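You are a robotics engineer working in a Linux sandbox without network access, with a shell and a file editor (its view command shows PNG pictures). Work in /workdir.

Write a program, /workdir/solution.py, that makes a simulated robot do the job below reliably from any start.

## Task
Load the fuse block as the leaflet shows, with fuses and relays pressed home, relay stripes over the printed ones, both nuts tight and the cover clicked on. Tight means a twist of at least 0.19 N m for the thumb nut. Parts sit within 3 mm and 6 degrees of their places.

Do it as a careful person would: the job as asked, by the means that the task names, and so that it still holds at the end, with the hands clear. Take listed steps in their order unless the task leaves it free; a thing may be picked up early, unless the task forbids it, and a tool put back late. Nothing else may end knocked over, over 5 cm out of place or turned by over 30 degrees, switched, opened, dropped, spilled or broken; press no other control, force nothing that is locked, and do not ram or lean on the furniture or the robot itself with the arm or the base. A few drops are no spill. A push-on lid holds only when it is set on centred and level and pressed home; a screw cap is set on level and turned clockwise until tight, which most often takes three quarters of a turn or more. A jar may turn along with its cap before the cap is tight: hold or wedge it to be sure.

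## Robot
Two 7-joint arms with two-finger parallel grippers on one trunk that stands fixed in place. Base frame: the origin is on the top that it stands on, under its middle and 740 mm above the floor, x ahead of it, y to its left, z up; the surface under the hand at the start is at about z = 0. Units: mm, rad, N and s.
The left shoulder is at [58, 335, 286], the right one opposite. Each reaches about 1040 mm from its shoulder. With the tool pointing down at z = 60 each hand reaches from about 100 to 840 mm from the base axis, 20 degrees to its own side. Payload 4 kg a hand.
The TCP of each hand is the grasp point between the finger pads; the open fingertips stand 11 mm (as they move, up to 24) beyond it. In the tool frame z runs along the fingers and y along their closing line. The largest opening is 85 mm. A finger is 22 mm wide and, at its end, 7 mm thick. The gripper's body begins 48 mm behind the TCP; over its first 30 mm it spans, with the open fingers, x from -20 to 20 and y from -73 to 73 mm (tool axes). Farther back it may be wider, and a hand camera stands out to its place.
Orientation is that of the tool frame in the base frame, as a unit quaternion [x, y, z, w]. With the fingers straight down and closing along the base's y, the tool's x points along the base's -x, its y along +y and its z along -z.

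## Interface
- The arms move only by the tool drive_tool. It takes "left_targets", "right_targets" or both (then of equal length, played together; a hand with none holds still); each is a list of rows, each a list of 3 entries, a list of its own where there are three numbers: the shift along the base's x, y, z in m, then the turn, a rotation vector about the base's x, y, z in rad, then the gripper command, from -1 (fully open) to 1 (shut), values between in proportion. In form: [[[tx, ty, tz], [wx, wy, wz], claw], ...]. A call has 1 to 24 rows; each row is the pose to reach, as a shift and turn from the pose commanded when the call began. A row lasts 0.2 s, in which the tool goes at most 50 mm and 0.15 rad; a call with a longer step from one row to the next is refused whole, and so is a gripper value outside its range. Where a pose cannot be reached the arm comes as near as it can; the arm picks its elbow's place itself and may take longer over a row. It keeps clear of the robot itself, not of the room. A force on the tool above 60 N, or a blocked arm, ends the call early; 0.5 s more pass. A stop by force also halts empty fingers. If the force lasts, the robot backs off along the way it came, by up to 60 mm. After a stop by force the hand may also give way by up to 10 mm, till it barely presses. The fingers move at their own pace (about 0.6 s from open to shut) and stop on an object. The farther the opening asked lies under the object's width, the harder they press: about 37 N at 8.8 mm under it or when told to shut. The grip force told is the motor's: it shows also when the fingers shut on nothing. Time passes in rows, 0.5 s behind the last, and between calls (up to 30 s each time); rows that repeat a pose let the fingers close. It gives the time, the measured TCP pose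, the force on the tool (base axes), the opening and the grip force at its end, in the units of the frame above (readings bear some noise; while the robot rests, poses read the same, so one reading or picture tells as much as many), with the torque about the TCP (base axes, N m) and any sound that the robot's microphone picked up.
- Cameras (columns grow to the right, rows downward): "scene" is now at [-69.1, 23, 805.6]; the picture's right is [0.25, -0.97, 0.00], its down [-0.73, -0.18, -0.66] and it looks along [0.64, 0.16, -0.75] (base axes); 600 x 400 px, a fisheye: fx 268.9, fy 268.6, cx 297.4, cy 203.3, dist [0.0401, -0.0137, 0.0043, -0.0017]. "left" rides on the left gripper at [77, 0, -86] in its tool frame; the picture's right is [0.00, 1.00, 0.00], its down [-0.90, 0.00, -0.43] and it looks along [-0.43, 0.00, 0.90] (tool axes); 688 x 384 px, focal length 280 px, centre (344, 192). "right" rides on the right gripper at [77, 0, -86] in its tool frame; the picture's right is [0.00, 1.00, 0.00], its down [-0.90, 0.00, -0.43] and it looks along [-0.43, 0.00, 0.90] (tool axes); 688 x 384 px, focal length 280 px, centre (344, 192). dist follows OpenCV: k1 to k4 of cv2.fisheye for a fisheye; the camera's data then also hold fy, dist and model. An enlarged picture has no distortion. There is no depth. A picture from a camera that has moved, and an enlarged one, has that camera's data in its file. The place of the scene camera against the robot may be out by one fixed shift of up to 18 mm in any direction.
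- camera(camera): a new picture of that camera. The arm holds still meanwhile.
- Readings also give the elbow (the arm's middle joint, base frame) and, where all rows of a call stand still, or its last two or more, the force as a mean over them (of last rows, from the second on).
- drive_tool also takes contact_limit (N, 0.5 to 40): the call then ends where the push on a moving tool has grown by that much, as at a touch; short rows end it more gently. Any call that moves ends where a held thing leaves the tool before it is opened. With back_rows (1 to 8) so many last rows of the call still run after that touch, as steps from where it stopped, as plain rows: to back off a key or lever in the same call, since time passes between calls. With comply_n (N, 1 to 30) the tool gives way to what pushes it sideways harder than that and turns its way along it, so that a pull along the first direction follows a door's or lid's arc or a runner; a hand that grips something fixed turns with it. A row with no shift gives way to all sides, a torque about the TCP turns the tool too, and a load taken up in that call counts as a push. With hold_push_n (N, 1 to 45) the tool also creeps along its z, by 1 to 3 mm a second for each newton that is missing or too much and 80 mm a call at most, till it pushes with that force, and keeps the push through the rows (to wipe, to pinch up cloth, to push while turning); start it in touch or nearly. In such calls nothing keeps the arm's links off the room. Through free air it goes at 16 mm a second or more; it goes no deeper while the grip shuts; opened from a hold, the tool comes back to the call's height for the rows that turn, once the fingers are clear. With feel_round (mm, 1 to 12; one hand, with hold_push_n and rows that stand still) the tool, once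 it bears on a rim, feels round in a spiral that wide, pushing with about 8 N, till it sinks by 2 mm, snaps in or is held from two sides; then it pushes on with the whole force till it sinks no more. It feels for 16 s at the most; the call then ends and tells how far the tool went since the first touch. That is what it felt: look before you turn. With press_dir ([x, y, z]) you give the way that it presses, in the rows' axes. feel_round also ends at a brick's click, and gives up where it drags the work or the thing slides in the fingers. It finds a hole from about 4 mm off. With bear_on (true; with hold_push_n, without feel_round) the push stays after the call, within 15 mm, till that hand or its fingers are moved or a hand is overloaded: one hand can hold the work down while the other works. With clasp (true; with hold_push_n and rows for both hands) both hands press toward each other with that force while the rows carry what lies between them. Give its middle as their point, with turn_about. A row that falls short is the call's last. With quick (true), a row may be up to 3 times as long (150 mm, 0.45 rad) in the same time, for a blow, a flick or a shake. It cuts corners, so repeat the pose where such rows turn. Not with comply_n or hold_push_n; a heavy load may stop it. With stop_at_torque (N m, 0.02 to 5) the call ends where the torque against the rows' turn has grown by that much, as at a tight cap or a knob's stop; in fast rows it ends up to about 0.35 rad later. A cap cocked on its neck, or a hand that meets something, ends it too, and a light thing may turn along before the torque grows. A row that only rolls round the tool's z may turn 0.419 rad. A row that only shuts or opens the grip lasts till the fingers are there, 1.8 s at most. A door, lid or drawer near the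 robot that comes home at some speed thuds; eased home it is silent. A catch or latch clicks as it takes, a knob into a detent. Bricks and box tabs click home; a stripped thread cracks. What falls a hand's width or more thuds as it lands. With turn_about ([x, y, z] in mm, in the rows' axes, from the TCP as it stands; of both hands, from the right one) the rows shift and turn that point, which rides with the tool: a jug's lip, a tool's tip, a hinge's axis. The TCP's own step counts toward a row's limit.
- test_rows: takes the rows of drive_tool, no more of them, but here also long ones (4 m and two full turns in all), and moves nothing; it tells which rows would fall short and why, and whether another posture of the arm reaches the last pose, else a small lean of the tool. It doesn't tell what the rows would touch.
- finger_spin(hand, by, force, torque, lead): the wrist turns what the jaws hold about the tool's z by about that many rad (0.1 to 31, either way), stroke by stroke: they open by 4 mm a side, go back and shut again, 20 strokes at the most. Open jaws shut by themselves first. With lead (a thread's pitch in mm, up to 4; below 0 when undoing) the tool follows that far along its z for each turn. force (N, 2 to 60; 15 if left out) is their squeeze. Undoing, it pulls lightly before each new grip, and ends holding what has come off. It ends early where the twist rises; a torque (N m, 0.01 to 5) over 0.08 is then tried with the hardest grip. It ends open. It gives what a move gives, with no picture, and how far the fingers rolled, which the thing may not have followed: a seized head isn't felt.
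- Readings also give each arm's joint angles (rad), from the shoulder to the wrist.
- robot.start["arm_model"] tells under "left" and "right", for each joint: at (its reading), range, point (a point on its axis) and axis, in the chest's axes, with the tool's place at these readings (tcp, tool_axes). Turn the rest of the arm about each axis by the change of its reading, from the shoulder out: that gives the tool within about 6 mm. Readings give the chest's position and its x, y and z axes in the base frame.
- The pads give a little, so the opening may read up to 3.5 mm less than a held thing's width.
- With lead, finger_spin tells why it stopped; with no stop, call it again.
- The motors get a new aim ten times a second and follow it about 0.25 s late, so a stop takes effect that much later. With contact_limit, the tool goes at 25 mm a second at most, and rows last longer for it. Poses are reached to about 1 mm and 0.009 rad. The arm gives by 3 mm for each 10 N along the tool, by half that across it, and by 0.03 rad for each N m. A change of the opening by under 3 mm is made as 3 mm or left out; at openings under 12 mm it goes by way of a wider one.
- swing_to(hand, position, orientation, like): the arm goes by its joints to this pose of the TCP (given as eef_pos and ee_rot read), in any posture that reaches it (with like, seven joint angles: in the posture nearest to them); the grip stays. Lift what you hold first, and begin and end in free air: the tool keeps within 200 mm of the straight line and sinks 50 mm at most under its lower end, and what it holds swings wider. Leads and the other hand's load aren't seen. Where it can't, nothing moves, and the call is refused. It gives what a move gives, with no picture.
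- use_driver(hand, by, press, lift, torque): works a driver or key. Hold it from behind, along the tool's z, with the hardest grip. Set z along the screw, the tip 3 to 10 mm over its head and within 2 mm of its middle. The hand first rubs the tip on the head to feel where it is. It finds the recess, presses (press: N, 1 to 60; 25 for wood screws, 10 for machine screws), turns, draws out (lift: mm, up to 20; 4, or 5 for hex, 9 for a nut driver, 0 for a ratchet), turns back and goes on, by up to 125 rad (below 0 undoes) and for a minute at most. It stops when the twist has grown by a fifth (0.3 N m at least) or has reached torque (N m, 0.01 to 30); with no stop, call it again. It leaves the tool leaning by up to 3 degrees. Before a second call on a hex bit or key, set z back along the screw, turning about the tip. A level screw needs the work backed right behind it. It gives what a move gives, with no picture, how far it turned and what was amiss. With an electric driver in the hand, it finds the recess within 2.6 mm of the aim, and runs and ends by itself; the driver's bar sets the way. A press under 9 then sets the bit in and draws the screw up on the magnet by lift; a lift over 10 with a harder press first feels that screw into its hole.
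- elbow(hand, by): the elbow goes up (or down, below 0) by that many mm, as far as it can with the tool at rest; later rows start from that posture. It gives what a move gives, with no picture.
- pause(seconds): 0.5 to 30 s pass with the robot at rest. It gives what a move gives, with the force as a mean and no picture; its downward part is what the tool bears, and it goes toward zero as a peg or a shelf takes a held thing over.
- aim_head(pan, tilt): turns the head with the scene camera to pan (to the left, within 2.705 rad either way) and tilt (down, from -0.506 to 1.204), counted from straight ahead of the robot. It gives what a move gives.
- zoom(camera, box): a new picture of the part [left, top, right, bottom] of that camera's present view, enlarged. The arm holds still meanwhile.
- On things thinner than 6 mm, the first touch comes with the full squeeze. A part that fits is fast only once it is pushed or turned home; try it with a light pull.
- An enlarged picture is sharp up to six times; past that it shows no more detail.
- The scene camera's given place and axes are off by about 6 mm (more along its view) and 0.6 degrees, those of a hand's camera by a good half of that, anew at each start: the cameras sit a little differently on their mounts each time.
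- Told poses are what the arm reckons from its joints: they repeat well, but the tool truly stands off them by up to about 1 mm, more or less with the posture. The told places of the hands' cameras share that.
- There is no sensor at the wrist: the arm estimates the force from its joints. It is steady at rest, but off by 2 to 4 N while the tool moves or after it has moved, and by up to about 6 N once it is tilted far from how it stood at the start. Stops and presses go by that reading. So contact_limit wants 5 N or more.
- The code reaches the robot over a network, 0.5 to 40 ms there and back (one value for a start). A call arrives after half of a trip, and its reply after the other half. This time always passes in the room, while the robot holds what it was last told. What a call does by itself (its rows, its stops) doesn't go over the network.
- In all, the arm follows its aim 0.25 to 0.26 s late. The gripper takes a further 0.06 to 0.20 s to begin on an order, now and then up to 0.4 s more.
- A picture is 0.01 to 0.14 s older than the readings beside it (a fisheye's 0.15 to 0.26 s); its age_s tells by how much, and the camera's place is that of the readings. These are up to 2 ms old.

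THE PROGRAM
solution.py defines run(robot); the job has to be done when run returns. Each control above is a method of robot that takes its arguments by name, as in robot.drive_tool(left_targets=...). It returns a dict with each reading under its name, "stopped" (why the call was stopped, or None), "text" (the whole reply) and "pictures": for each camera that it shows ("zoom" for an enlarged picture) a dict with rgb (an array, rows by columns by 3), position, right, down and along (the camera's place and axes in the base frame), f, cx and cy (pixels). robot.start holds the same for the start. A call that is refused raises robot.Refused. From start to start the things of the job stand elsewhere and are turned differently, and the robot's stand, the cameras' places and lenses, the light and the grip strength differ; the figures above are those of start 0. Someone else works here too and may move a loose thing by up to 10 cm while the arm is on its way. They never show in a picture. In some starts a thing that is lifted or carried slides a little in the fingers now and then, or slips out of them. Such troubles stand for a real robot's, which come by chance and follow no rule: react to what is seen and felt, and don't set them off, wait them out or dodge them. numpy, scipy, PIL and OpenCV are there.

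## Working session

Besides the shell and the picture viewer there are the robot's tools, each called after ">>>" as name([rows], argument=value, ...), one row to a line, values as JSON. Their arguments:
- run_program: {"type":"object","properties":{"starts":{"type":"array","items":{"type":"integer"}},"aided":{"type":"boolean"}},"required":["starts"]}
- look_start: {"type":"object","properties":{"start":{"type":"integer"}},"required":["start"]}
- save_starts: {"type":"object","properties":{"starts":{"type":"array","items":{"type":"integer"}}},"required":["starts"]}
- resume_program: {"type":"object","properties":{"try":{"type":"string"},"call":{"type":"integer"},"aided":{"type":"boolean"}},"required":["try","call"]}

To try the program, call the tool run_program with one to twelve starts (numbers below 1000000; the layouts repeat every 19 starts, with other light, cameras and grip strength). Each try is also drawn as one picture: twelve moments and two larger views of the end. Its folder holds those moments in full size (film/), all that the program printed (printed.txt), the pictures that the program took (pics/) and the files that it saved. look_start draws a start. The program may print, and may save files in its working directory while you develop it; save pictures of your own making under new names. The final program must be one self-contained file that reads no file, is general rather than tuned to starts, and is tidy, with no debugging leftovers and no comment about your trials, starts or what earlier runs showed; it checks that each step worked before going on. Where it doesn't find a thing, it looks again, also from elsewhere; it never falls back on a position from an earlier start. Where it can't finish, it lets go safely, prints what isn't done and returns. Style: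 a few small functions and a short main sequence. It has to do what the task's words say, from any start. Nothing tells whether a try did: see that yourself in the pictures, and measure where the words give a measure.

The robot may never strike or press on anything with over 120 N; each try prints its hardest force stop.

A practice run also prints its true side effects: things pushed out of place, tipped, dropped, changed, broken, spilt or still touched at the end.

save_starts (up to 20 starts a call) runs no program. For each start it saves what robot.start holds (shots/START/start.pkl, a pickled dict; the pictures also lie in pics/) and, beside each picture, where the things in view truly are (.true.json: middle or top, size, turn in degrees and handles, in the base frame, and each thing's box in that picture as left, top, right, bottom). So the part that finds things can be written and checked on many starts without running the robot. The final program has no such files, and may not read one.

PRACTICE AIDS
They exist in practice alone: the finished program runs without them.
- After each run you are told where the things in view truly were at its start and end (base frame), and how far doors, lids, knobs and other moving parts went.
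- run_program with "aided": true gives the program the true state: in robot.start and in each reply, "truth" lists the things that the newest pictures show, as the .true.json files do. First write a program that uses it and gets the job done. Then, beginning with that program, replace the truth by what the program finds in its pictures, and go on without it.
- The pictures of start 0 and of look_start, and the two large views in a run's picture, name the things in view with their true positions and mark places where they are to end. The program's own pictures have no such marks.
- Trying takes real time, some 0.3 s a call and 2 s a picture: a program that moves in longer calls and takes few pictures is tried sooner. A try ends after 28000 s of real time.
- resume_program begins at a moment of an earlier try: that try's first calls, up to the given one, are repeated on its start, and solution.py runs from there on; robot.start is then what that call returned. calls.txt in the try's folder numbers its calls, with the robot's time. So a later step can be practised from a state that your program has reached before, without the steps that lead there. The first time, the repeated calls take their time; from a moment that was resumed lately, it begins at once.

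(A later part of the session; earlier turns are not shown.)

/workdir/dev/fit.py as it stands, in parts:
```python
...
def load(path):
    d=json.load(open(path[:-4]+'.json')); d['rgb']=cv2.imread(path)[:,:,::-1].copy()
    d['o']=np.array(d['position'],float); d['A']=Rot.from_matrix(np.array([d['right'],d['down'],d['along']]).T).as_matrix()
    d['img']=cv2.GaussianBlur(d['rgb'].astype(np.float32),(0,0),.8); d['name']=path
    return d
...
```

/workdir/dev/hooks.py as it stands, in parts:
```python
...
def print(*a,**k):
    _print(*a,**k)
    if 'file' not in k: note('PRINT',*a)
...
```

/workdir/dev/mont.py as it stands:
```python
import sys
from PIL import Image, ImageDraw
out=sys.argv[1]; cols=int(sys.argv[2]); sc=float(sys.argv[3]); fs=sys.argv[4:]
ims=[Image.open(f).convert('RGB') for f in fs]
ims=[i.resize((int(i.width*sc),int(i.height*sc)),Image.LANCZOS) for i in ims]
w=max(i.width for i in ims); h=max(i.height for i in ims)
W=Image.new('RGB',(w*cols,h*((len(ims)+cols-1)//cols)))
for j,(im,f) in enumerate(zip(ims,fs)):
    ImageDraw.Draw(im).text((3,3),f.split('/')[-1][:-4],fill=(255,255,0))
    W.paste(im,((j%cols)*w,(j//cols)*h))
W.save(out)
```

```bash
cd /workdir; cat src/80_* src/90_*; cat dev/hooks.py dev/y1.py dev/y2.py; cat dev/log.py dev/m.sh dev/ed.py
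```

```text
# ---------------------------------------------------------------- handling parts

def squeeze(arm, kind, grip):
    """Shuts the fingers on a part with full force."""
    if abs(arm.grip(grip.width - 12) - grip.width) > 4:
        raise Trouble("the fingers missed the part")
    arm.load = balls(place(inverse(grip.tool), kind.corners), 0)


def release(arm, width, away=50.0):
    """Opens the fingers a little and draws them back."""
    arm.grip(width + 11)
    arm.load = arm.load[:0]
    arm.line(arm.aim @ shift(z=-away))


def measure(kind, guess, view, spread, axes=None, screens=()):
    """A part's pose from a close view, and the quality of the fit."""
    axes = shift(*place(guess, kind.middle)) @ (np.eye(4) if axes is None else nudged(axes, -axes[:3, 3]))
    pose, _ = fit(kind.solids, guess, [view], spread, axes, screens)
    return fit(kind.solids, pose, [view], np.array(spread) / 2, axes, screens)


def pick(bench, kind, plan):
    """Takes a resting part and lifts it."""
    arm, grip = plan.arm, plan.grip
    arm.other.park()
    arm.width = grip.width + 2 * plan.margin
    arm.travel(shift(z=55) @ plan.pose @ grip.tool)
    view = arm.look(place(plan.pose, kind.middle), 50 + kind.size)
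    pose, quality = measure(kind, plan.pose, view, (2.5, 2.5, 0.5, 0.3, 0.3, 120 / kind.size), None, arm.fingers())
    note_fit("pick", kind, pose, view, quality)  #dev
    if quality < 0.45:
        raise Trouble("the part is no longer there")
    goal = pose @ grip.tool
    arm.line(shift(z=42) @ goal)
    arm.line(goal, step=5, contact_limit=8)
    if gap(arm.pose, goal)[0] > 3.5:
        bench.blocked.append(goal)
        raise Trouble("the fingers came down on something")
    squeeze(arm, kind, grip)
    arm.line(raised(arm.aim, arm.shape), step=20)


def put_down(arm, grip, pose):
    """Lowers the held part on to the table."""
    arm.travel(shift(z=20) @ pose @ grip.tool)
    arm.line(shift(z=-1) @ pose @ grip.tool, step=2, contact_limit=6)
    arm.grip(grip.width + 11)
    arm.load = arm.load[:0]
    arm.line(shift(z=50) @ arm.aim)


def in_hand(holder, kind, grip, view, screens):
    """Where the part in the holder's fingers truly is: it may have slid or tipped between the pads."""
    tool, best = holder.pose, (None, -1.0)
    for slide, tip in product((0, 5, -5), (0, 14, -14)):
        guess = tool @ shift(z=slide + 15) @ turn(Y * tip * DEG) @ shift(z=-15) @ inverse(grip.tool)
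        spread = (2.5, 1.5, 2.5, 0.7, 250 / kind.size, 0.7)
        best = max(best, measure(kind, guess, view, spread, tool, screens), key=lambda each: each[1])
        if best[1] > 0.8:
            break
    note_fit("in hand", kind, best[0], view, best[1], (grip.tool @ inverse(tool) @ best[0]), screens=screens)  #dev
    if best[1] < 0.4:
        raise Trouble("the part is not where it should be in the fingers")
    return best[0]


def by_stripe(pose, view):
    """The relay's pose, turned so that its stripe lies on the white."""
    stripe = np.linspace((-11, 10.5, 26), (11, 10.5, 26), 12)
    return max((pose @ spin(angle) for angle in (0, 90, 180, 270)),
               key=lambda each: np.median(sample(view.rgb, view.project(place(each, stripe))[None])))


def hand_over(bench, giver, step, grip):
    """Passes a lying part to the other hand, which takes it by its top. Gives that hand's grip."""
    taker, kind = giver.other, step.kind
    pose = meeting(bench, giver, step, grip, giver.pose[:3, 3])
    if pose is None:
        raise Trouble("the hands cannot meet")
    giver.travel(pose @ grip.tool)
    options = [take for take in takes(bench, taker, step, grip.tool)
               if taker.posture(pose @ take.tool, hand_balls(take.width + 14), giver.joints) is not None]
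    if not options:
        raise Trouble("the hands cannot meet")
    take = options[0]
    taker.width = take.width + 14
    taker.travel(pose @ shift(z=45) @ take.tool)
    view = taker.look(place(pose, kind.middle), 80)
    pose = in_hand(giver, kind, grip, view, giver.fingers() + taker.fingers())
    if kind is RELAY:
        pose = by_stripe(pose, view)
    taker.line(pose @ shift(z=25) @ take.tool)
    taker.line(pose @ take.tool, step=5, contact_limit=8)
    if gap(taker.pose, pose @ take.tool)[0] > 4:
        taker.line(pose @ shift(z=45) @ take.tool)
        raise Trouble("the hands touched")
    squeeze(taker, kind, take)
    release(giver, grip.width)
    giver.park()
    return take


def sight_seat(bench, arm, step, part):
    """Looks at the seat, with the step's part at that pose, and measures the block anew. Gives the view."""
    point, screens = step.seat[:3, 3], bench.loaded() + arm.fingers() + step.kind.screens(part)
    view = arm.look(place(bench.block @ step.seat, step.kind.middle), 90 + step.kind.size)
    pose, quality = fit_block([view], bench.block, screens, point)
    note_block(bench, pose, view, quality, screens)  #dev
    if quality < 0.45:
        raise Trouble("the block is no longer there")
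    bench.block = shift(*place(pose, point) - place(levelled(pose), point)) @ levelled(pose)
    return view


def insert(bench, arm, step, grip):
    """Brings the held part over its seat, and lowers and presses it home."""
    kind, angle = step.kind, seating(bench, arm, step, grip)
    if angle is None:
        raise Trouble("the seat is out of reach")
    seat = step.seat @ spin(angle)
    hover = shift(z=58 - seat[2, 3] - kind.corners[:, 2].min())
    arm.travel(hover @ bench.block @ seat @ grip.tool)
    for miss in [0 * X, 0 * X] + [0.8 * heading(way * DEG) for way in (0, 180, 90, 270)]:
        view = sight_seat(bench, arm, step, arm.pose @ inverse(grip.tool))
        grip = Grip(inverse(in_hand(arm, kind, grip, view, arm.fingers())) @ arm.pose, grip.width)
        goal = bench.block @ shift(*miss) @ seat @ grip.tool
        arm.line(hover @ goal)
        arm.line(shift(z=kind.mouth + 11) @ goal, step=5, contact_limit=8)
        arm.sink(goal, np.linspace(kind.mouth + 9, kind.mouth - 3, 4), 7)
        if (arm.pose - goal)[2, 3] < kind.mouth:
            clicked = arm.sink(goal, np.arange(kind.mouth - 4, -16 if kind.clicks else -3, -2),
                               30 if kind.clicks else 6)
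            height = (arm.pose - goal)[2, 3]
            note("pressed", clicked, height)  #dev
            arm.line(shift(z=height) @ goal)
            if clicked or height < 1.8:
                return
        arm.line(shift(z=kind.mouth + 11) @ goal, step=4)
        arm.line(hover @ goal)
    raise Trouble("the part does not go in")


def seat_part(bench, arm, step, grip):
    """Seats the held part, lets go, and checks it by sight."""
    insert(bench, arm, step, grip)
    release(arm, grip.width, 45)
    view = sight_seat(bench, arm, step, bench.block @ step.seat)
    screens = bench.loaded() + arm.fingers() + [(solid, bench.block) for solid in BLOCK[:2]]
    pose, quality = measure(step.kind, bench.block @ step.seat, view, (0.1, 0.1, 2, 0.1, 0.1, 0.1), None, screens)
    note_fit("seated", step.kind, pose, view, quality, inverse(bench.block @ step.seat) @ pose, screens=screens)  #dev
    if quality < 0.4 or gap(pose, bench.block @ step.seat)[0] > 3:
        raise Trouble("the part is not in its seat")
    if step.kind is NUT:
        tighten(bench, arm, step)


def tighten(bench, arm, step):
    """Screws a nut down in short strokes, which keep the fingers off the link."""
    away = np.sign(step.seat[0, 3] - np.mean(STUDS, 0)[0])
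    flip = np.sign((inverse(bench.block) @ arm.pose)[0, 0]) * np.sign(pinch(NUT, Z, Y, 1).tool[0, 0])
    grip = pinch(NUT, Z, Y, flip)

    def tool(angle, lift=0.0):
        return bench.block @ step.seat @ spin(angle) @ shift(3 * away, 0, lift - 4) @ grip.tool

    for stroke in range(66):
        if stroke % 6 == 0:
            arm.line(tool(0, 30))
            sight_seat(bench, arm, step, bench.block @ step.seat)
            arm.line(tool(26, 25))
        arm.line(tool(26), step=6, swing=0.14)
        squeeze(arm, NUT, grip)
        arm.line(tool(26, -6))
        if twist(arm, lambda angle: tool(angle, -6)):
            arm.line(nudged(arm.aim, (tool(0) - arm.aim)[2, 3] * Z))
            release(arm, grip.width)
            return
        arm.line(nudged(arm.aim, (tool(0) - arm.aim)[2, 3] * Z))
        arm.grip(grip.width + 9)
    raise Trouble("the nut does not come tight")


def twist(arm, tool):
    """One stroke. Tells whether the nut has come tight."""
    slack = arm.reading("moment")[2]
    reply = arm.line(tool(-26), swing=0.07, rest=2, stop_at_torque=0.22)
    angle = 26 + rotation_between(tool(26), arm.pose)[2] / DEG
    note("twist", round(angle), round(slack, 2), arm.reading("moment")[2], arm.reading("ft_force"), reply["stopped"])  #dev
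    for _ in range(4):
        if arm.reading("moment")[2] - slack > 0.33:
            return True
        if angle < -24 and arm.reading("moment")[2] - slack < 0.15:
            break
        angle -= 3
        arm.line(tool(angle), rest=2)
        note("probe", round(angle), arm.reading("moment")[2], arm.reading("ft_force"))  #dev
    return False


# ---------------------------------------------------------------- the sequence

def attempt(bench, step, tolerance):
    """Fetches and seats one part. Tells whether it is in; it may only have got to a better place."""
    bench.survey()
    found = islice(sightings(bench, step.kind), 1)
    plan = next((plan for sighting in found for plan in plans(bench, step, sighting, tolerance)), None)
    if plan is None:
        raise Trouble("no such part is within reach")
    note_plan(step, plan)  #dev
    arm, grip = plan.arm, plan.grip
    pick(bench, step.kind, plan)
    if plan.landing is not None:
        put_down(arm, grip, plan.landing)
        return False
    if upward(plan.pose)[2] < 1:
        arm, grip = arm.other, hand_over(bench, arm, step, grip)
    seat_part(bench, arm, step, grip)
    return True


def let_go(bench):
    """Puts down whatever the hands hold, on bare table."""
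    for arm in sorted(bench.arms, key=lambda arm: len(arm.load)):
        with suppress(Trouble):
            if len(arm.load) and arm.opening > arm.width + 5:
                shape = arm.shape
                tools = (nudged(arm.aim, point - arm.aim[:3, 3] + (arm.aim[2, 3] - lowest(moved(arm.aim, shape))) * Z)
                         for point in free_spots(bench, arm.aim[:3, 3], 45))
                tool = next((each for each in tools if arm.reaches(each, shape)), None)
                if tool is not None:
                    put_down(arm, Grip(np.eye(4), arm.opening), tool)
            arm.load = arm.load[:0]
            arm.grip(min(arm.opening + 8, 85))
            arm.park()


def complete(bench, stage):
    """Does the steps of a stage, coming back to those that fail. Tells whether all are done."""
    for tolerance in (15, 15, 15, 40, 40, 100, 100, 300):
        for step in stage:
            try:
                if step not in bench.seated and any(attempt(bench, step, tolerance) for _ in range(3)):
                    bench.seated.append(step)
            except Trouble as trouble:
                print(f"{step.name}: {trouble}")
                let_go(bench)
    return all(step in bench.seated for step in stage)


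def run(robot):
    bench = Bench(robot)
    with suppress(Trouble):
        bench.calibrate()
        all(complete(bench, stage) for stage in STAGES)
    let_go(bench)
    missing = [step.name for stage in STAGES for step in stage if step not in bench.seated]
    print("Not done: " + ", ".join(missing) if missing else "The fuse block is loaded.")

# ---- development hooks
import time as _time
np.set_printoptions(precision=2, suppress=True, linewidth=250)
_S={'n':0,'calls':0,'truth':None,'t':0,'k':0}
_LOG=open('log.txt','w')
def note(*a):
    print('[%d|%.0f]'%(_S['calls'],_S['t']),*[round(x,2) if isinstance(x,float) else x for x in a],file=_LOG,flush=True)
_print=print
def print(*a,**k):
    _print(*a,**k)
    if 'file' not in k: note('PRINT',*a)
def note_call(arm,control,reply):
    _S['t']=reply.get('time_s',_S['t'])
    if 'truth' in reply: _S['truth']=reply['truth']
    extra=[l for l in reply['text'].splitlines() if not l.split(':')[0].startswith(('left_','right_','chest','head','time_s','truth','left joints','right joints'))]
    if control!='zoom' and (reply['stopped'] or any(extra)): note('  call',arm.name,control,' | '.join(extra).replace('the force on the tool changed by as much as was asked; the commanded pose now lies on the row\'s line, as far along as the tool got','CONTACT')[:260])
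def _save(tag,im):
    _S['n']+=1; name='d%03d_%s.jpg'%(_S['n'],tag.replace(' ','')); cv2.imwrite(name,np.clip(im,0,255).astype(np.uint8)[:,:,::-1]); return name[:4]
def _overlay(view,solids,pose,screens=()):
    im=np.clip(view.rgb,0,255).astype(np.uint8)
    try: p,n,o=edge_points(solids,pose,view,screens,1.5)
    except ValueError: return im
    for a in view.project(p): cv2.circle(im,tuple((a*16).astype(int).tolist()),14,(255,0,255),-1,cv2.LINE_AA,4)
    return im
def _short(x):
    return np.append(x[:3,3],np.degrees(rotation_between(np.eye(4),x))).round(1) if getattr(x,'shape',0)==(4,4) else x
def note_fit(tag,kind,pose,view,q,*more,screens=()):
    note(tag,_save(tag,_overlay(view,kind.solids,pose,screens)),'q',float(q),'at',place(pose,kind.middle).round(1),'up',upward(pose),*[_short(m) for m in more])
def note_block(bench,pose,view,q,screens):
    note('block',_save('block',_overlay(view,BLOCK,pose,screens)),'q',float(q),_short(inverse(bench.block)@pose))
def note_survey(bench,views):
    t=bench.top; im=t.rgb*(.35+.65*t.seen[...,None]); note('survey',_save('survey',np.rot90(im)[:,::-1]),_short(bench.block),'cpu',_time.process_time())
def note_plan(step,plan):
    note('PLAN',step.name,plan.arm.name,'w',plan.grip.width,'m',plan.margin,'z',(plan.pose@plan.grip.tool)[:3,2],'landing',None if plan.landing is None else (plan.landing[:3,3].round(),upward(plan.landing)))
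class _Count:
    def __init__(s,r): s._r=r
    def __getattr__(s,k):
        f=getattr(s._r,k)
        if k in('start','Refused'): return f
        def g(**a):
            _S['calls']+=1; return f(**a)
        return g
_run=run
def run(robot): _run(_Count(robot))
def complete(bench,stage):
    for step in stage:
        for _ in range(3):
            try:
                if attempt(bench,step,15): bench.seated.append(step); break
            except Trouble as t: print(step.name,t); let_go(bench)
    return True
def run(robot):
    b=Bench(robot); L,R=b.arms; b.park()
    for a,p in ((R,(360,-20)),(L,(230,200))):
        T=frame((*p,120),-Z,Y); a.width=0; a.travel(T)
        cmd=T.copy(); a.aim=a.pose; base=a.pose; out=[]
        def mv(d,n=1,rest=0):
            rows=[[(np.array(d)*(i+1)/n/1000).tolist(),[0,0,0],1] for i in range(n)]; rows+=rows[-1:]*rest
            a.call('drive_tool',**{a.name+'_targets':rows}); return (a.pose-base)[:3,3]
        c=np.zeros(3)
        for d in [(0,0,0)]*2+[(.3,0,0)]*5+[(-.3,0,0)]*6+[(0,.3,0)]*5+[(0,-.3,0)]*6+[(0,0,-2)]*5+[(0,0,0),(0,0,10),(0,0,-10),(10,0,0),(-10,0,0),(0,10,0),(0,-10,0),(0,0,0)]:
            c+=d; e=mv(d)-c; out.append('%s:%s'%(','.join('%g'%x for x in d),' '.join('%.1f'%x for x in e)))
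        print(a.name,' | '.join(out))
        if a is L:
            a.aim=a.pose; a.line(frame((*p,30),-Z,Y)); base=a.pose; c=np.zeros(3)
            for i in range(12):
                c+=(0,0,-1.5); e=mv((0,0,-1.5)); print(c[2],e,a.reading('ft_force'),np.degrees(rotation_between(base,a.pose)))
                if a.reading('ft_force')[2]>25: break
        a.aim=a.pose; a.line(T); a.park()
#!/usr/bin/env python3
# log.py run from_call to_call [all]
import sys,glob,re
r=sorted(glob.glob('/workdir/runs/%s*'%sys.argv[1]))[0]; a,b=int(sys.argv[2]),int(sys.argv[3]); prev=None
L=open(r+'/log.txt').read().splitlines()
for i,l in enumerate(L):
    m=re.match(r'\[(\d+)\|',l)
    if not m or not a<=int(m.group(1))<=b: continue
    if len(sys.argv)<5:
        if ' sink ' in l and i+1<len(L) and (' sink ' in L[i+1] or 'heard' in L[i+1]): continue
        if any(k in l for k in ('survey','spots','calibration v')): continue
    print(re.sub(r'\|\d+\]',']',re.sub(r' +',' ',l))[:150])
#!/bin/bash
# m.sh run cols scale n1 n2 ...
cd /workdir; r=$(ls -d runs/$1* | head -1); c=$2; s=$3; shift 3; fs=""; for n in "$@"; do fs="$fs $(ls $r/d$(printf %03d $((10#$n)))_*)"; done; python3 dev/mont.py pics/m.png $c $s $fs
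def sub(f,a,b):
    import glob
    f=glob.glob('/workdir/src/%s*'%f)[0] if '/' not in f else '/workdir/'+f
    s=open(f).read(); assert s.count(a)==1,(f,a,s.count(a)); open(f,'w').write(s.replace(a,b))
def between(f,a,b,new):
    import glob
    f=glob.glob('/workdir/src/%s*'%f)[0] if '/' not in f else '/workdir/'+f
    s=open(f).read(); assert s.count(a)==1,(f,a,s.count(a)); i=s.index(a); j=s.index(b,i+1) if b else len(s); open(f,'w').write(s[:i]+new+s[j:])
```

```bash
cd /workdir; python3 dev/log.py 024 1500 2300 | grep -v -E 'twist|examine' | cut -c1-170 | head -120; grep -E 'twist|probe' runs/024_start0/log.txt | cut -c1-120 | awk 'NR%8==1 || /probe/' | head -50
```

```text
[1500] call left drive_tool stopped in row 9 (left hand): CONTACT
[1500] PRINT relay 3 the fingers came down on something
[1511] PLAN relay 3 left w 28.0 m 6 z [ 0. -0. -1.] landing (array([ 350., -273., 14.]), array([1., 0., 0.]))
[1517] pick d176 q 0.54 at [ 283.8 -299.4 13.9] up [1. 0. 0.]
[1519] call left drive_tool stopped in row 9 (left hand): CONTACT
[1519] PRINT relay 3 the fingers came down on something
[1530] PLAN main link right w 18.0 m 6 z [-0. -0. -1.] landing None
[1533] pick d179 q 0.8 at [ 446.2 -265.9 8.3] up [0. 0. 1.]
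[1540] block d180 q 0.92 [ 1.7 -0.9 0.8 0. 0.1 0.6]
[1540] in hand d181 q 0.71 at [291.4 109.3 66.8] up [0. 0. 1.] [-0.6 0.3 0.1 -0.2 0.1 -0.1]
[1555] sink -2.0 [-0.11 0.3 -0.68] [-0.1 0.1 3.2] [ 0.03 -0.1 -0.1 ]
[1555] pressed False -0.68
[1559] block d182 q 0.95 [-0.1 -0.4 -0.9 0.1 0.1 -0.1]
[1559] seated d183 q 0.79 at [292.7 110.6 35.8] up [0. 0. 1.] [ 0. -0. -0.5 0. -0. 0. ]
[1569] PLAN nut 1 right w 26.0 m 6 z [-0. -0. -1.] landing None
[1576] pick d186 q 0.66 at [148.7 -5. 7.1] up [0. 0. 1.]
[1583] block d187 q 0.97 [ 2.1 -1.2 0.9 0.2 0.1 0.7]
[1583] in hand d188 q 0.7 at [292.4 83.2 63.6] up [0. 0. 1.] [-0.7 -0.4 -0.9 -0.1 1. 0. ]
[1596] sink -2.0 [-0.32 -0.53 -1.71] [-1.4 -2. 2. ] [-0.21 0.25 -0.04]
[1596] pressed False -1.71
[1600] block d189 q 0.95 [-1.1 0.8 -1.1 0.3 0.1 0.2]
[1600] seated d190 q 0.79 at [291.8 84.9 42.5] up [0. 0. 1.] [-0. 0.1 -0.4 -0. 0. 0. ]
[1602] block d191 q 0.99 [-0.1 0.2 0.4 0.3 0.2 0. ]
[1641] block d192 q 0.98 [ 1. -0.5 0.3 0.2 0.2 -0.1]
[1680] block d193 q 0.98 [ 0.1 0.5 0.2 0.4 0.2 -0.1]
[1719] block d194 q 0.98 [ 0.3 0.3 -0.4 0.3 0.1 0.3]
[1754] call right drive_tool stopped in row 11 (right hand): the torque grew by the amount asked; the commanded pose is now the measured one
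[1755] probe -15 -0.03 [-1.9 -0.7 11.9]
[1756] probe -18 0.02 [-1.4 -2.4 12.6]
[1757] probe -21 0.02 [-1.5 -2.5 12.7]
[1758] probe -24 -0.08 [-1.8 -2.5 12.3]
[1762] block d195 q 0.98 [ 0.3 0.2 -0.4 0.2 0.2 -0. ]
[1797] call right drive_tool stopped in row 11 (right hand): the torque grew by the amount asked; the commanded pose is now the measured one
[1798] probe -13 -0.19 [ 0.1 -2.3 10.1]
[1799] probe -16 -0.16 [ 0.4 -2.7 10.5]
[1800] probe -19 -0.14 [-0.6 -2.2 10.8]
[1801] probe -22 -0.11 [-1.1 -2.7 10.7]
[1805] block d196 q 0.98 [0.1 0.1 0.2 0.4 0.1 0.1]
[1810] call right drive_tool stopped in row 11 (right hand): the torque grew by the amount asked; the commanded pose is now the measured one
[1811] probe -19 0.08 [-3.5 -4. 14.1]
[1812] probe -22 0.09 [-3.2 -3.8 12.8]
[1813] probe -25 0.09 [-3.4 -3.3 13.3]
[1814] probe -28 0.04 [-3.4 -5.6 13.5]
[1848] block d197 q 0.96 [ 0.5 -0.3 -0. 0.3 0.2 -0.1]
[1887] block d198 q 0.98 [ 1.3 -0.6 -0.2 0.2 0.2 -0.4]
[1892] call right drive_tool stopped in row 5 (right hand): the torque grew by the amount asked; the commanded pose is now the measured one
[1893] probe 9 -0.02 [-2.9 -1.8 10.6]
[1894] probe 6 0.06 [-2.4 -1.2 10.9]
[1895] probe 3 0.04 [-2.1 -1.4 11.4]
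[1896] probe 0 0.08 [-2.6 -1.4 11.7]
[1926] call right drive_tool stopped in row 9 (right hand): the torque grew by the amount asked; the commanded pose is now the measured one
[1927] probe -9 0.1 [-0.8 -2.9 12.2]
[1928] probe -12 -0.07 [-1.6 -3.1 12. ]
[1929] probe -15 -0.01 [-2. -3.1 11.9]
[1930] probe -18 0.07 [-2.1 -2.7 11.2]
[1934] block d199 q 0.97 [-0.7 0.4 0. 0.4 0.1 -0.1]
[1939] call right drive_tool stopped in row 3 (right hand): the torque grew by the amount asked; the commanded pose is now the measured one
[1940] probe 20 0.32 [-2.4 -4.4 11.6]
[1941] probe 17 0.29 [-0.9 -3.4 11.2]
[1942] probe 14 0.54 [-1.6 -2.6 12. ]
[1955] PLAN nut 2 left w 26.0 m 6 z [-0. 0. -1.] landing None
[1962] pick d202 q 0.66 at [188.4 56.5 7.3] up [0. 0. 1.]
[1969] block d203 q 0.95 [ 0. -0.1 0. 0.2 0.2 0.4]
[1969] in hand d204 q 0.74 at [294.2 138.6 60.7] up [0. 0. 1.] [-2.1 -0.1 -3.6 0.1 1.9 0. ]
[1976] sink 1.0 [-0.15 0.01 6.09] [ 1.1 1.1 14.1] [ 0.1 -0.09 0.34]
[1979] block d205 q 0.96 [-0.2 -0.7 0.2 0.2 0.2 -0. ]
[1979] in hand d206 q 0.72 at [293.9 136.7 65.3] up [0. 0. 1.] [ 0.6 0.4 1. -0. -0.2 0. ]
[1985] sink 1.0 [-0.12 -0.41 6.72] [-1.5 -0.6 14.5] [-0.21 -0.09 -0.1 ]
[1988] block d207 q 0.97 [-0.4 0. 1. 0.1 0.2 0. ]
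[1988] in hand d208 q 0.73 at [294.6 136.1 65.9] up [0. 0. 1.] [ 1. -0. 1.2 -0.1 1.9 0. ]
[1997] sink -2.0 [ 0.14 0.05 -1.98] [-0.1 -0.3 0. ] [-0. -0.12 -0.11]
[1997] pressed False -1.98
[2001] block d209 q 0.95 [-0.9 0.5 -1. 0.1 0.1 -0.1]
[2001] seated d210 q 0.81 at [294.5 135.9 42.5] up [0. 0. 1.] [ 0. -0.1 0.2 0. 0. 0. ]
[2003] block d211 q 0.96 [ 0.2 -0.3 0.9 0.3 0.2 0. ]
[2042] block d212 q 0.94 [-0.3 0. 0.3 0.2 0.2 -0.2]
[2053] call left drive_tool stopped in row 15 (left hand): the torque grew by the amount asked; the commanded pose is now the measured one
[2054] probe -28 0.49 [-4.8 0.8 15.4]
[2070] call left swing_to stops so far: 1, the hardest at 60 N | stopped (left hand): the force on the tool passed its limit at 60 N (the readings are
[2070] PRINT fuse puller stopped (left hand): the force on the tool passed its limit at 60 N (the readings are from after the stop); the commanded pos
[2071] call left drive_tool stops so far: 1, the hardest at 60 N
[2072] call left swing_to stops so far: 1, the hardest at 60 N
[2073] call left drive_tool stops so far: 1, the hardest at 60 N
[2074] call right drive_tool stops so far: 1, the hardest at 60 N
[2077] call right swing_to stops so far: 1, the hardest at 60 N
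[2078] call right drive_tool stops so far: 1, the hardest at 60 N
[2080] call right swing_to stops so far: 1, the hardest at 60 N
[2081] call right drive_tool stops so far: 1, the hardest at 60 N
[2082] call left swing_to stops so far: 2, the hardest at 62 N | stopped (left hand): the force on the tool passed its limit at 62 N (the readings are
[2082] PRINT fuse puller stopped (left hand): the force on the tool passed its limit at 62 N (the readings are from after the stop); the commanded pos
[2083] call left drive_tool stops so far: 2, the hardest at 62 N
[2084] call left swing_to stops so far: 2, the hardest at 62 N
[2085] call left drive_tool stops so far: 2, the hardest at 62 N
[2086] call right drive_tool stops so far: 2, the hardest at 62 N
[2089] call right swing_to stops so far: 2, the hardest at 62 N
[2090] call right drive_tool stops so far: 2, the hardest at 62 N
[2092] call right swing_to stops so far: 2, the hardest at 62 N
[2093] call right drive_tool stops so far: 2, the hardest at 62 N
[2094] call left swing_to stops so far: 3, the hardest at 64 N | stopped (left hand): the force on the tool passed its limit at 64 N (the readings are
[2094] PRINT fuse puller stopped (left hand): the force on the tool passed its limit at 64 N (the readings are from after the stop); the commanded pos
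[2095] call left drive_tool stops so far: 3, the hardest at 64 N
[2096] call left swing_to stops so far: 3, the hardest at 64 N
[2097] call left drive_tool stops so far: 3, the hardest at 64 N
[2098] call right drive_tool stops so far: 3, the hardest at 64 N
[2101] call left swing_to stops so far: 3, the hardest at 64 N
[2102] call left swing_to stops so far: 3, the hardest at 64 N
[2103] call left drive_tool stops so far: 3, the hardest at 64 N
[2104] PLAN cover left w 41.0 m 6 z [-0. -0. -1.] landing None
[2105] call left swing_to stops so far: 3, the hardest at 64 N
[2106] call left drive_tool stops so far: 3, the hardest at 64 N
[2107] pick d221 q 0.89 at [469.3 28.4 14.4] up [0. 0. 1.]
[2108] call left drive_tool stops so far: 3, the hardest at 64 N
[2109] call left drive_tool stops so far: 3, the hardest at 64 N
[2110] call left drive_tool stops so far: 3, the hardest at 64 N
[2111] call left drive_tool stops so far: 3, the hardest at 64 N
[2112] call left swing_to stops so far: 3, the hardest at 64 N
[2113] call left drive_tool stops so far: 3, the hardest at 64 N
[2114] block d222 q 0.84 [-0.9 0.1 0.1 0.4 0.2 0.4]
[2114] in hand d223 q 0.83 at [353.9 30.1 72.6] up [0. 0. 1.] [-0.3 0.3 -0.6 0. 0.1 0.1]
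[2115] call left drive_tool stops so far: 3, the hardest at 64 N
[1607|2195] twist -26 0.01 0.02 [-1.7 -3.3 11.7] None
[1658|2282] twist -26 0.07 -0.01 [-0.1 -2.3 11.9] None
[1709|2364] twist -26 -0.08 -0.13 [ 2.5 -0.8  9.8] None
[1755|2446] probe -15 -0.03 [-1.9 -0.7 11.9]
[1756|2447] probe -18 0.02 [-1.4 -2.4 12.6]
[1757|2448] probe -21 0.02 [-1.5 -2.5 12.7]
[1758|2449] probe -24 -0.08 [-1.8 -2.5 12.3]
[1791|2502] twist -26 -0.06 -0.02 [-2.  -4.3 11.7] None
[1798|2513] probe -13 -0.19 [ 0.1 -2.3 10.1]
[1799|2514] probe -16 -0.16 [ 0.4 -2.7 10.5]
[1800|2515] probe -19 -0.14 [-0.6 -2.2 10.8]
[1801|2516] probe -22 -0.11 [-1.1 -2.7 10.7]
[1811|2532] probe -19 0.08 [-3.5 -4.  14.1]
[1812|2533] probe -22 0.09 [-3.2 -3.8 12.8]
[1813|2534] probe -25 0.09 [-3.4 -3.3 13.3]
[1814|2535] probe -28 0.04 [-3.4 -5.6 13.5]
[1853|2605] twist -26 -0.07 -0.09 [-2.5 -3.4 10.5] None
[1893|2670] probe 9 -0.02 [-2.9 -1.8 10.6]
[1894|2671] probe 6 0.06 [-2.4 -1.2 10.9]
[1895|2672] probe 3 0.04 [-2.1 -1.4 11.4]
[1896|2673] probe 0 0.08 [-2.6 -1.4 11.7]
[1927|2727] probe -9 0.1 [-0.8 -2.9 12.2]
[1928|2728] probe -12 -0.07 [-1.6 -3.1 12. ]
[1929|2729] probe -15 -0.01 [-2.  -3.1 11.9]
[1930|2730] probe -18 0.07 [-2.1 -2.7 11.2]
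[1940|2742] probe 20 0.32 [-2.4 -4.4 11.6]
[1941|2744] probe 17 0.29 [-0.9 -3.4 11.2]
[1942|2745] probe 14 0.54 [-1.6 -2.6 12. ]
[2008|2823] twist -26 0.19 0.26 [-5.5  0.4 15.1] None
[2054|2898] probe -28 0.49 [-4.8  0.8 15.4]
```

```bash
cd /workdir; ls runs/024_start0 | head -8; ls runs/024_start0 | tail -8; ls shots | head -30; ls shots/0; python3 -c "
import json;d=json.load(open('shots/0/pics/000_scene.true.json'))
print(json.dumps(d)[:3000])"
```

```text
calls.txt
d001_survey.jpg
d002_survey.jpg
d003_examine.jpg
d004_pick.jpg
d005_inhand.jpg
d006_block.jpg
d007_inhand.jpg
d238_examine.jpg
d239_pick.jpg
film
film.png
log.txt
pics
printed.txt
solution.py
0
1
10
11
12
13
14
15
16
17
18
2
3
4
5
6
7
8
9
pics
start.pkl
{"time_s": 0.0, "things": [{"name": "fuse block", "centre": [329.0, 52.0, 23.0], "size": [224.0, 112.0, 45.0], "yaw": 91.0, "tilt": 0, "foot_top_z": [0.0, 45.0], "box": [280, 249, 353, 296]}, {"name": "main fuse link", "centre": [446.0, -267.0, 8.0], "size": [68.0, 18.0, 15.0], "yaw": 30.0, "tilt": 0, "foot_top_z": [0.0, 15.0], "box": [403, 253, 416, 271]}, {"name": "fuse puller", "centre": [177.0, -112.0, 19.0], "size": [12.0, 18.0, 38.0], "yaw": 72.0, "tilt": 0, "foot_top_z": [0.0, 38.0], "box": [357, 320, 364, 329]}, {"name": "yellow fuse", "centre": [222.0, -29.0, 5.0], "size": [9.0, 30.0, 35.0], "yaw": 156.0, "tilt": 89, "foot_top_z": [0.0, 9.0], "box": [328, 301, 342, 314]}, {"name": "red fuse", "centre": [65.0, 109.0, 5.0], "size": [9.0, 30.0, 35.0], "yaw": 162.0, "tilt": 89, "foot_top_z": [0.0, 9.0], "box": [272, 338, 286, 353]}, {"name": "green fuse", "centre": [186.0, 418.0, 5.0], "size": [9.0, 30.0, 35.0], "yaw": -39.0, "tilt": 89, "foot_top_z": [0.0, 9.0], "box": [196, 278, 206, 288]}, {"name": "blue fuse", "centre": [389.0, 447.0, 5.0], "size":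 [9.0, 30.0, 35.0], "yaw": 63.0, "tilt": 89, "foot_top_z": [0.0, 9.0], "box": [211, 230, 221, 239]}, {"name": "yellow fuse", "centre": [463.0, 266.0, 5.0], "size": [9.0, 30.0, 35.0], "yaw": -34.0, "tilt": 89, "foot_top_z": [0.0, 9.0], "box": [261, 223, 274, 233]}, {"name": "orange fuse", "centre": [407.0, 65.0, 5.0], "size": [9.0, 30.0, 35.0], "yaw": 13.0, "tilt": 89, "foot_top_z": [0.0, 9.0], "box": [314, 248, 322, 257]}, {"name": "green fuse", "centre": [438.0, 171.0, 5.0], "size": [9.0, 30.0, 35.0], "yaw": -6.0, "tilt": 89, "foot_top_z": [0.0, 9.0], "box": [285, 235, 295, 245]}, {"name": "red fuse", "centre": [163.0, 125.0, 5.0], "size": [9.0, 30.0, 35.0], "yaw": -83.0, "tilt": 89, "foot_top_z": [0.0, 9.0], "box": [276, 308, 288, 319]}, {"name": "blue fuse", "centre": [126.0, 280.0, 5.0], "size": [9.0, 30.0, 35.0], "yaw": 42.0, "tilt": 89, "foot_top_z": [0.0, 9.0], "box": [224, 305, 237, 318]}, {"name": "relay", "centre": [289.0, -298.0, 14.0], "size": [28.0, 28.0, 38.0], "yaw": -2.0, "tilt": 90, "foot_top_z": [0.0, 28.0], "box": [412, 295, 425, 309]}, {"name": "relay", "centre": [480.0, -164.0, 14.0], "size": [28.0, 28.0, 38.0], "yaw": -128.0, "tilt": 90, "foot_top_z": [0.0, 28.0], "box": [377, 238, 390, 252]}, {"name": "relay", "centre": [199.0, 91.0, 14.0], "size": [28.0, 28.0, 38.0], "yaw": -101.0, "tilt": 90, "foot_top_z": [0.0, 28.0], "box": [289, 298, 302, 312]}, {"name": "thumb nut", "centre": [149.0, -5.0, 7.0], "size": [26.0, 26.0, 14.0], "yaw": 159.0, "tilt": 0, "foot_top_z": [0.0, 14.0], "box": [319, 323, 328, 332]}]}
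```

```bash
cd /workdir; sed -n '/^\[206[0-9]|/,/^\[2071|/p' runs/024_start0/log.txt | cut -c1-300; sed -n 2064,2074p runs/024_start0/calls.txt | cut -c1-330; python3 dev/log.py 024 2114 2300 | grep -v 'stops so far: 3, the hardest at 64 N$' | cut -c1-150 | head -50
```

```text
[2063|2907] survey d213 [322.8  43.    0.    0.    0.   88.1] cpu 86.64
[2063|2907] spots 578/0.78@532,-615 481/0.68@681,308 468/0.69@681,315 349/0.69@598,-138 335/0.66@595,-135 331/0.67@565,-132
[2066|2911] examine d214 q 0.36 at [ 529.6 -581.7    9. ] up [0. 1. 0.] 204.04 0.6112559
[2070|2921]   call left swing_to stops so far: 1, the hardest at 60 N | stopped (left hand): the force on the tool passed its limit at 60 N (the readings are from after the stop); the commanded pose is now the measured one
[2070|2921] PRINT fuse puller stopped (left hand): the force on the tool passed its limit at 60 N (the readings are from after the stop); the commanded pose is now the measured one
[2071|2923]   call left drive_tool stops so far: 1, the hardest at 60 N
2064 2911.3 s drive_tool
2065 2911.4 s zoom
2066 2913.9 s swing_to
2067 2914.6 s drive_tool
2068 2918.5 s swing_to
2069 2921.3 s swing_to
2070 2922.7 s drive_tool
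2071 2928.7 s swing_to
2072 2929.4 s drive_tool
2073 2930.5 s drive_tool
2074 2930.5 s zoom
[2114] block d222 q 0.84 [-0.9 0.1 0.1 0.4 0.2 0.4]
[2114] in hand d223 q 0.83 at [353.9 30.1 72.6] up [0. 0. 1.] [-0.3 0.3 -0.6 0. 0.1 0.1]
[2117] sink 14.0 [ 0.06 0.04 13.59] [ 1.1 0.7 -1. ] [-0.02 -0.11 -0.16]
[2118] sink 10.0 [ 0.26 -0.16 9.89] [1.6 0.1 0.2] [-0.18 -0.11 -0.16]
[2119] sink 6.0 [ 0.16 -0.36 6.19] [ 0.9 -0.6 -0.6] [0.23 0.29 0.32]
[2120] sink 2.0 [ 0.46 -0.46 4.59] [1.6 0.5 3.9] [-0.02 0.05 0.24]
[2121] sink 2.0 [ 0.46 -0.46 4.59] [2.1 0.4 5.9] [-0.02 0.05 0.24]
[2122] sink 1.0 [ 0.46 -0.46 4.59] [2.2 0.4 5.8] [-0.02 0.05 0.24]
[2123] sink 1.0 [ 0.36 -0.36 4.59] [1. 0.6 7.9] [-0.1 -0.03 -0. ]
[2124] sink 1.0 [ 0.36 -0.36 4.59] [1. 0.5 7.8] [-0.1 -0.03 -0. ]
[2125] sink 1.0 [ 0.36 -0.36 4.59] [1. 0.6 7.9] [-0.1 -0.03 -0. ]
[2126] sink -1.0 [ 0.46 -0.16 4.59] [ 0.7 -0.6 9.5] [-0.1 -0.03 -0.08]
[2127] sink -1.0 [ 0.26 -0.26 4.59] [ 2.4 -0.5 8.8] [-0.1 -0.19 -0. ]
[2128] sink -3.0 [ 0.26 -0.26 4.49] [ 1.8 0.5 13.2] [-0.1 -0.19 -0. ]
[2129] sink -5.0 [ 0.36 -0.26 4.49] [ 1.1 1.4 17.6] [-0.02 -0.27 -0. ]
[2130] sink -7.0 [ 0.46 -0.36 4.49] [-0.3 2.4 22.3] [-0.02 0.05 -0. ]
[2131] sink -7.0 [ 0.46 -0.36 4.49] [-0.4 2.2 22.5] [-0.02 0.05 -0. ]
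[2132] sink -7.0 [ 0.46 -0.36 4.49] [-0.4 2.2 22.4] [ 0.06 0.13 -0. ]
[2133] sink -7.0 [ 0.46 -0.36 4.39] [ 1. 1. 21.6] [-0.1 -0.03 -0. ]
[2134] sink -9.0 [ 0.46 -0.36 4.39] [ 0.4 1.4 26.2] [-0.1 -0.03 -0. ]
[2135] sink -9.0 [ 0.46 -0.36 4.39] [ 0.3 1.3 26.2] [-0.1 -0.03 -0. ]
[2136] sink -9.0 [ 0.46 -0.36 4.39] [ 0.3 1.5 26.2] [-0.1 -0.03 -0. ]
[2137] sink -9.0 [ 0.46 -0.36 4.39] [ 0.3 1.8 25.9] [-0.1 -0.03 -0. ]
[2138] sink -11.0 [ 0.46 -0.36 4.39] [ 1.2 0.8 29.7] [-0.1 -0.03 -0. ]
[2139] sink -11.0 [ 0.46 -0.36 4.39] [ 1.2 0.7 29.7] [-0.1 -0.03 -0. ]
[2140] sink -11.0 [ 0.46 -0.26 4.39] [ 1.3 0.8 29.6] [-0.1 -0.03 -0. ]
[2141] sink -11.0 [ 0.46 -0.26 4.39] [ 1.2 0.8 29.7] [-0.1 -0.03 -0. ]
[2142] sink -13.0 [ 0.46 -0.26 4.29] [ 2. 1.5 33.7] [-0.02 -0.11 -0. ]
[2143] sink -13.0 [ 0.46 -0.26 4.29] [ 2. 1.5 33.4] [-0.02 -0.11 -0. ]
[2144] sink -13.0 [ 0.46 -0.26 4.29] [ 2.1 1.6 33.5] [-0.18 -0.11 -0. ]
[2145] sink -13.0 [ 0.46 -0.26 4.29] [ 1.9 0.5 33. ] [-0.02 -0.27 -0. ]
[2146] sink -15.0 [ 0.36 -0.26 4.19] [ 1.1 1.4 37.3] [-0.02 -0.27 -0. ]
[2146] pressed False 4.19
[2150] block d224 q 0.78 [ 0.8 2.1 0.1 0.4 0.4 -0.2]
[2150] in hand d225 q 0.79 at [349.6 32.2 72.8] up [0. 0. 1.] [ 0.4 0.1 -0.3 0.1 -0.4 -0.1]
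[2153] sink 14.0 [-2.39 1.52 13.51] [ 1.2 -0.4 -0.6] [ 0.36 0.56 -0.29]
[2154] sink 14.0 [-1.79 1.52 13.61] [ 1.6 0.3 -0.9] [0.35 0.07 0.2 ]
[2155] sink 14.0 [-1.79 1.42 13.81] [ 1.5 0.4 -0.9] [0.35 0.07 0.2 ]
[2156] sink 14.0 [-0.69 0.32 13.51] [ 2.1 -0.2 -0.6] [-0.22 0. -0.37]
[2157] sink 10.0 [-0.69 0.52 9.11] [ 1.8 -0.6 -0.4] [0.35 0.07 0.2 ]
[2158] sink 10.0 [-1.09 0.62 9.11] [ 1.6 0.2 -1.2] [-0.22 0.16 0.2 ]
[2159] sink 10.0 [-0.09 -0.28 9.81] [ 2. 0.3 -1. ] [-0.14 0.08 0.2 ]
[2160] sink 6.0 [-0.09 -0.18 5.91] [ 1. -0.1 0.4] [-0.22 0. -0.29]
[2161] sink 2.0 [ 0.51 -0.08 4.31] [-0.7 2.1 7.2] [ 0.19 -0.09 -0.13]
[2162] sink 1.0 [ 0.51 -0.08 4.31] [-0.6 1.8 6.8] [ 0.19 -0.09 -0.13]
[2163] sink 1.0 [ 0.51 -0.08 4.31] [-1. 2.1 9.1] [ 0.19 -0.09 -0.13]
[2164] sink 1.0 [ 0.51 -0.08 4.31] [-1. 2.3 9.2] [ 0.1 -0.16 -0.13]
[2165] sink 1.0 [ 0.41 -0.08 4.31] [0.4 2.3 8.9] [ 0.1 -0.16 -0.13]
[2166] sink -1.0 [ 0.41 -0.08 4.31] [ 0.1 2.7 11. ] [ 0.1 -0.33 -0.13]
[2167] sink -3.0 [ 0.51 -0.18 4.31] [-0.6 3.5 15.4] [ 0.11 -0. -0.13]
```

View /workdir/runs/024_start0/film.png

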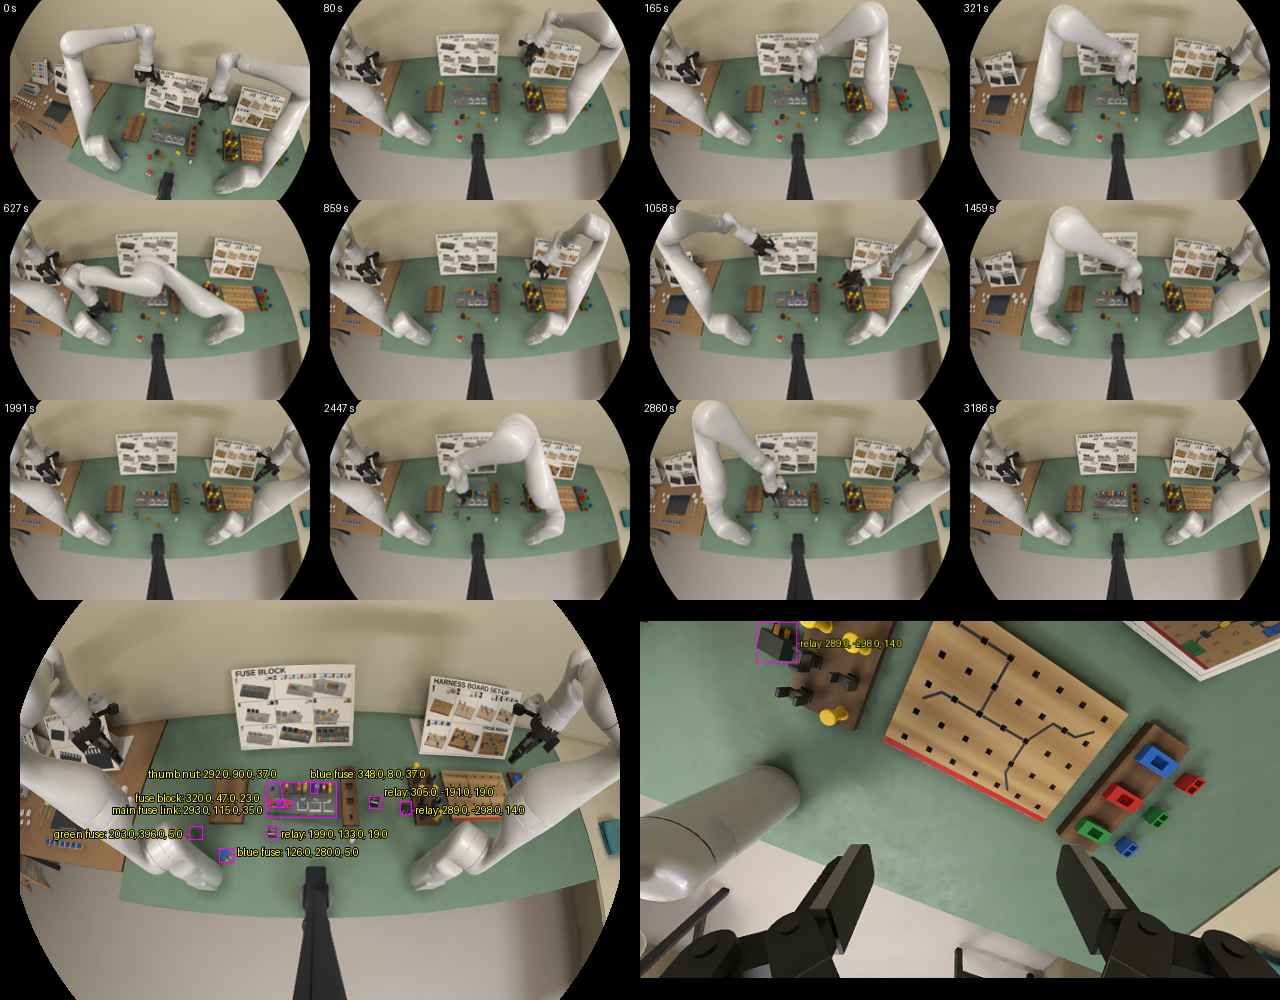

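```bash
cd /workdir; python3 dev/log.py 024 1080 1330 | cut -c1-140 | head -60
```

```text
[1109] sink -10.0 [ 0.28 -0.36 8.38] [-1.2 -1.1 34.3] [-0.07 0.06 -0.07]
[1109] pressed False 8.38
[1113] block d137 q 0.85 [ 0.5 0. 0.3 0.2 -0.2 0.2]
[1113] in hand d138 q 0.87 at [288.6 -43.9 83.1] up [0. 0. 1.] [ 0.1 -0.2 0.6 -0.1 0.6 0.1]
[1136] sink -8.0 [ 0.03 -0.31 8.66] [-3.5 3.7 33. ] [-0.2 -0.05 -0.13]
[1136] pressed False 8.66
[1139] PRINT relay 1 the part does not go in
[1157] examine d140 q 0.67 at [202.7 92.6 14. ] up [1. 0. 0.] 571.18 0.81825715
[1157] PLAN relay 1 left w 28.0 m 6 z [ 0. 0. -1.] landing None
[1164] pick d141 q 0.48 at [201.8 91.2 13.9] up [1. 0. 0.]
[1174] in hand d142 q 0.84 at [ 175.2 -207.1 140.3] up [0. 0. 1.] [ 1.2 -0.7 0.1 -0.3 0.4 0.5]
[1185] call right swing_to stopped (right hand): the held thing left the tool; the commanded pose is now the measured one
[1185] PRINT relay 1 stopped (right hand): the held thing left the tool; the commanded pose is now the measured one
[1194] examine d144 q 0.79 at [ 272.1 -234.2 13. ] up [-0. -0. -1.] 473.3 0.8007088
[1194] PLAN relay 1 right w 28.0 m 3 z [-0.64 0.28 -0.71] landing (array([ 509., -179., 14.]), array([0., 1., 0.]))
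[1198] pick d145 q 0.65 at [ 271.9 -232.1 12. ] up [-0. -0. -1.]
[1200] call right drive_tool stopped in row 6 (right hand): CONTACT
[1200] PRINT relay 1 the fingers came down on something
[1210] examine d147 q 0.75 at [ 272.3 -234. 13. ] up [-0. -0. -1.] 479.96 0.8046268
[1210] PLAN relay 2 right w 28.0 m 6 z [-0.64 0.28 -0.71] landing (array([ 200., -217., 14.]), array([0., 1., 0.]))
[1213] pick d148 q 0.64 at [ 272.6 -234. 12.8] up [-0. -0. -1.]
[1222] call right drive_tool stopped in row 10 (right hand): CONTACT
[1234] examine d150 q 0.66 at [ 200.2 -230.1 14. ] up [0. 1. 0.] 489.9 0.7558379
[1234] PLAN relay 2 left w 28.0 m 6 z [ 0. 0. -1.] landing None
[1237] pick d151 q 0.55 at [ 199.7 -231.6 14. ] up [0. 1. 0.]
[1247] in hand d152 q 0.83 at [ 528.1 -206.9 135.4] up [0. 1. 0.] [-2.3 -0.9 -5.1 0.2 -0.3 0.5]
[1260] block d153 q 0.87 [1.6 0.7 0.7 0.4 0.2 0.5]
[1260] in hand d154 q 0.88 at [291.5 -5.4 82.9] up [0. 0. 1.] [-0.6 -0.5 -0.3 -0.5 0.4 0.2]
[1276] sink -8.0 [-0.22 0.46 7.71] [-7.2 -5.9 37.1] [ 0.12 -0.08 0.18]
[1276] pressed False 7.71
[1280] block d155 q 0.89 [ 0. 0.1 -1.6 0.4 0.3 0. ]
[1280] in hand d156 q 0.83 at [291.8 -3.9 83.4] up [0. 0. 1.] [ 0.3 -0.1 -0.4 -0.1 0.5 0.3]
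[1308] sink -8.0 [0.22 0.37 8.38] [-1.4 -4.1 36. ] [ 0.44 -0.14 0.14]
[1308] pressed False 8.38
[1312] block d157 q 0.89 [ 0.3 -0.1 0.1 0.4 0.2 -0. ]
[1312] in hand d158 q 0.83 at [289.6 -5.2 84. ] up [0. 0. 1.] [-0.6 -0. 0.4 -0. 1.2 0.1]
```

```bash
cd /workdir; dev/m.sh 024 2 1.0 152 153 154 142; sed -n '/^\[126[0-9]|/,/^\[1276|/p' runs/024_start0/log.txt | cut -c1-110
```

```text
[1260|1799] block d153 q 0.87 [1.6 0.7 0.7 0.4 0.2 0.5]
[1260|1799] in hand d154 q 0.88 at [291.5  -5.4  82.9] up [0. 0. 1.] [-0.6 -0.5 -0.3 -0.5  0.4  0.2]
[1263|1802]    sink 19.0 [-0.22  0.26 19.01] [ 0.6  0.6 -0.5] [-0.04 -0.08 -0.14]
[1264|1803]    sink 15.0 [ 0.08 -0.14 14.61] [0.3 0.1 0.3] [-0.04 -0.08 -0.14]
[1265|1804]    sink 11.0 [ 0.18 -0.44 10.91] [0.2 0.2 0. ] [-0.04 -0.08 -0.14]
[1266|1804]    sink 11.0 [ 0.28 -0.24 11.11] [0.3 0.3 0.2] [-0.04 -0.08 -0.14]
[1267|1805]    sink 7.0 [-0.32 -0.04  8.01] [-0.2 -0.6  2.6] [-0.04  0.24  0.35]
[1268|1806]    sink 6.0 [-0.32 -0.04  8.01] [-0.6 -1.3  5.4] [-0.04  0.24  0.35]
[1269|1806]    sink 4.0 [-0.42  0.16  7.91] [-2.7 -1.4 10.1] [-0.12 -0.   -0.14]
[1270|1807]    sink 2.0 [-0.42  0.26  7.91] [-3.3 -2.5 14.7] [-0.2  -0.08 -0.14]
[1271|1808]    sink 2.0 [-0.22  0.06  7.91] [-3.5 -2.2 14.7] [ 0.04  0.16 -0.14]
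[1272|1808]    sink 0.0 [-0.22  0.06  7.91] [-4.1 -3.1 19.3] [-0.04  0.08 -0.14]
[1273|1809]    sink -2.0 [-0.22  0.16  7.91] [-4.7 -4.  23.9] [-0.04  0.08 -0.14]
[1274|1810]    sink -4.0 [-0.12  0.16  7.91] [-5.8 -5.3 28.2] [0.04 0.16 0.19]
[1275|1811]    sink -6.0 [-0.12  0.26  7.81] [-6.6 -6.1 32.6] [ 0.21 -0.    0.18]
[1276|1811]    sink -8.0 [-0.22  0.46  7.71] [-7.2 -5.9 37.1] [ 0.12 -0.08  0.18]
```

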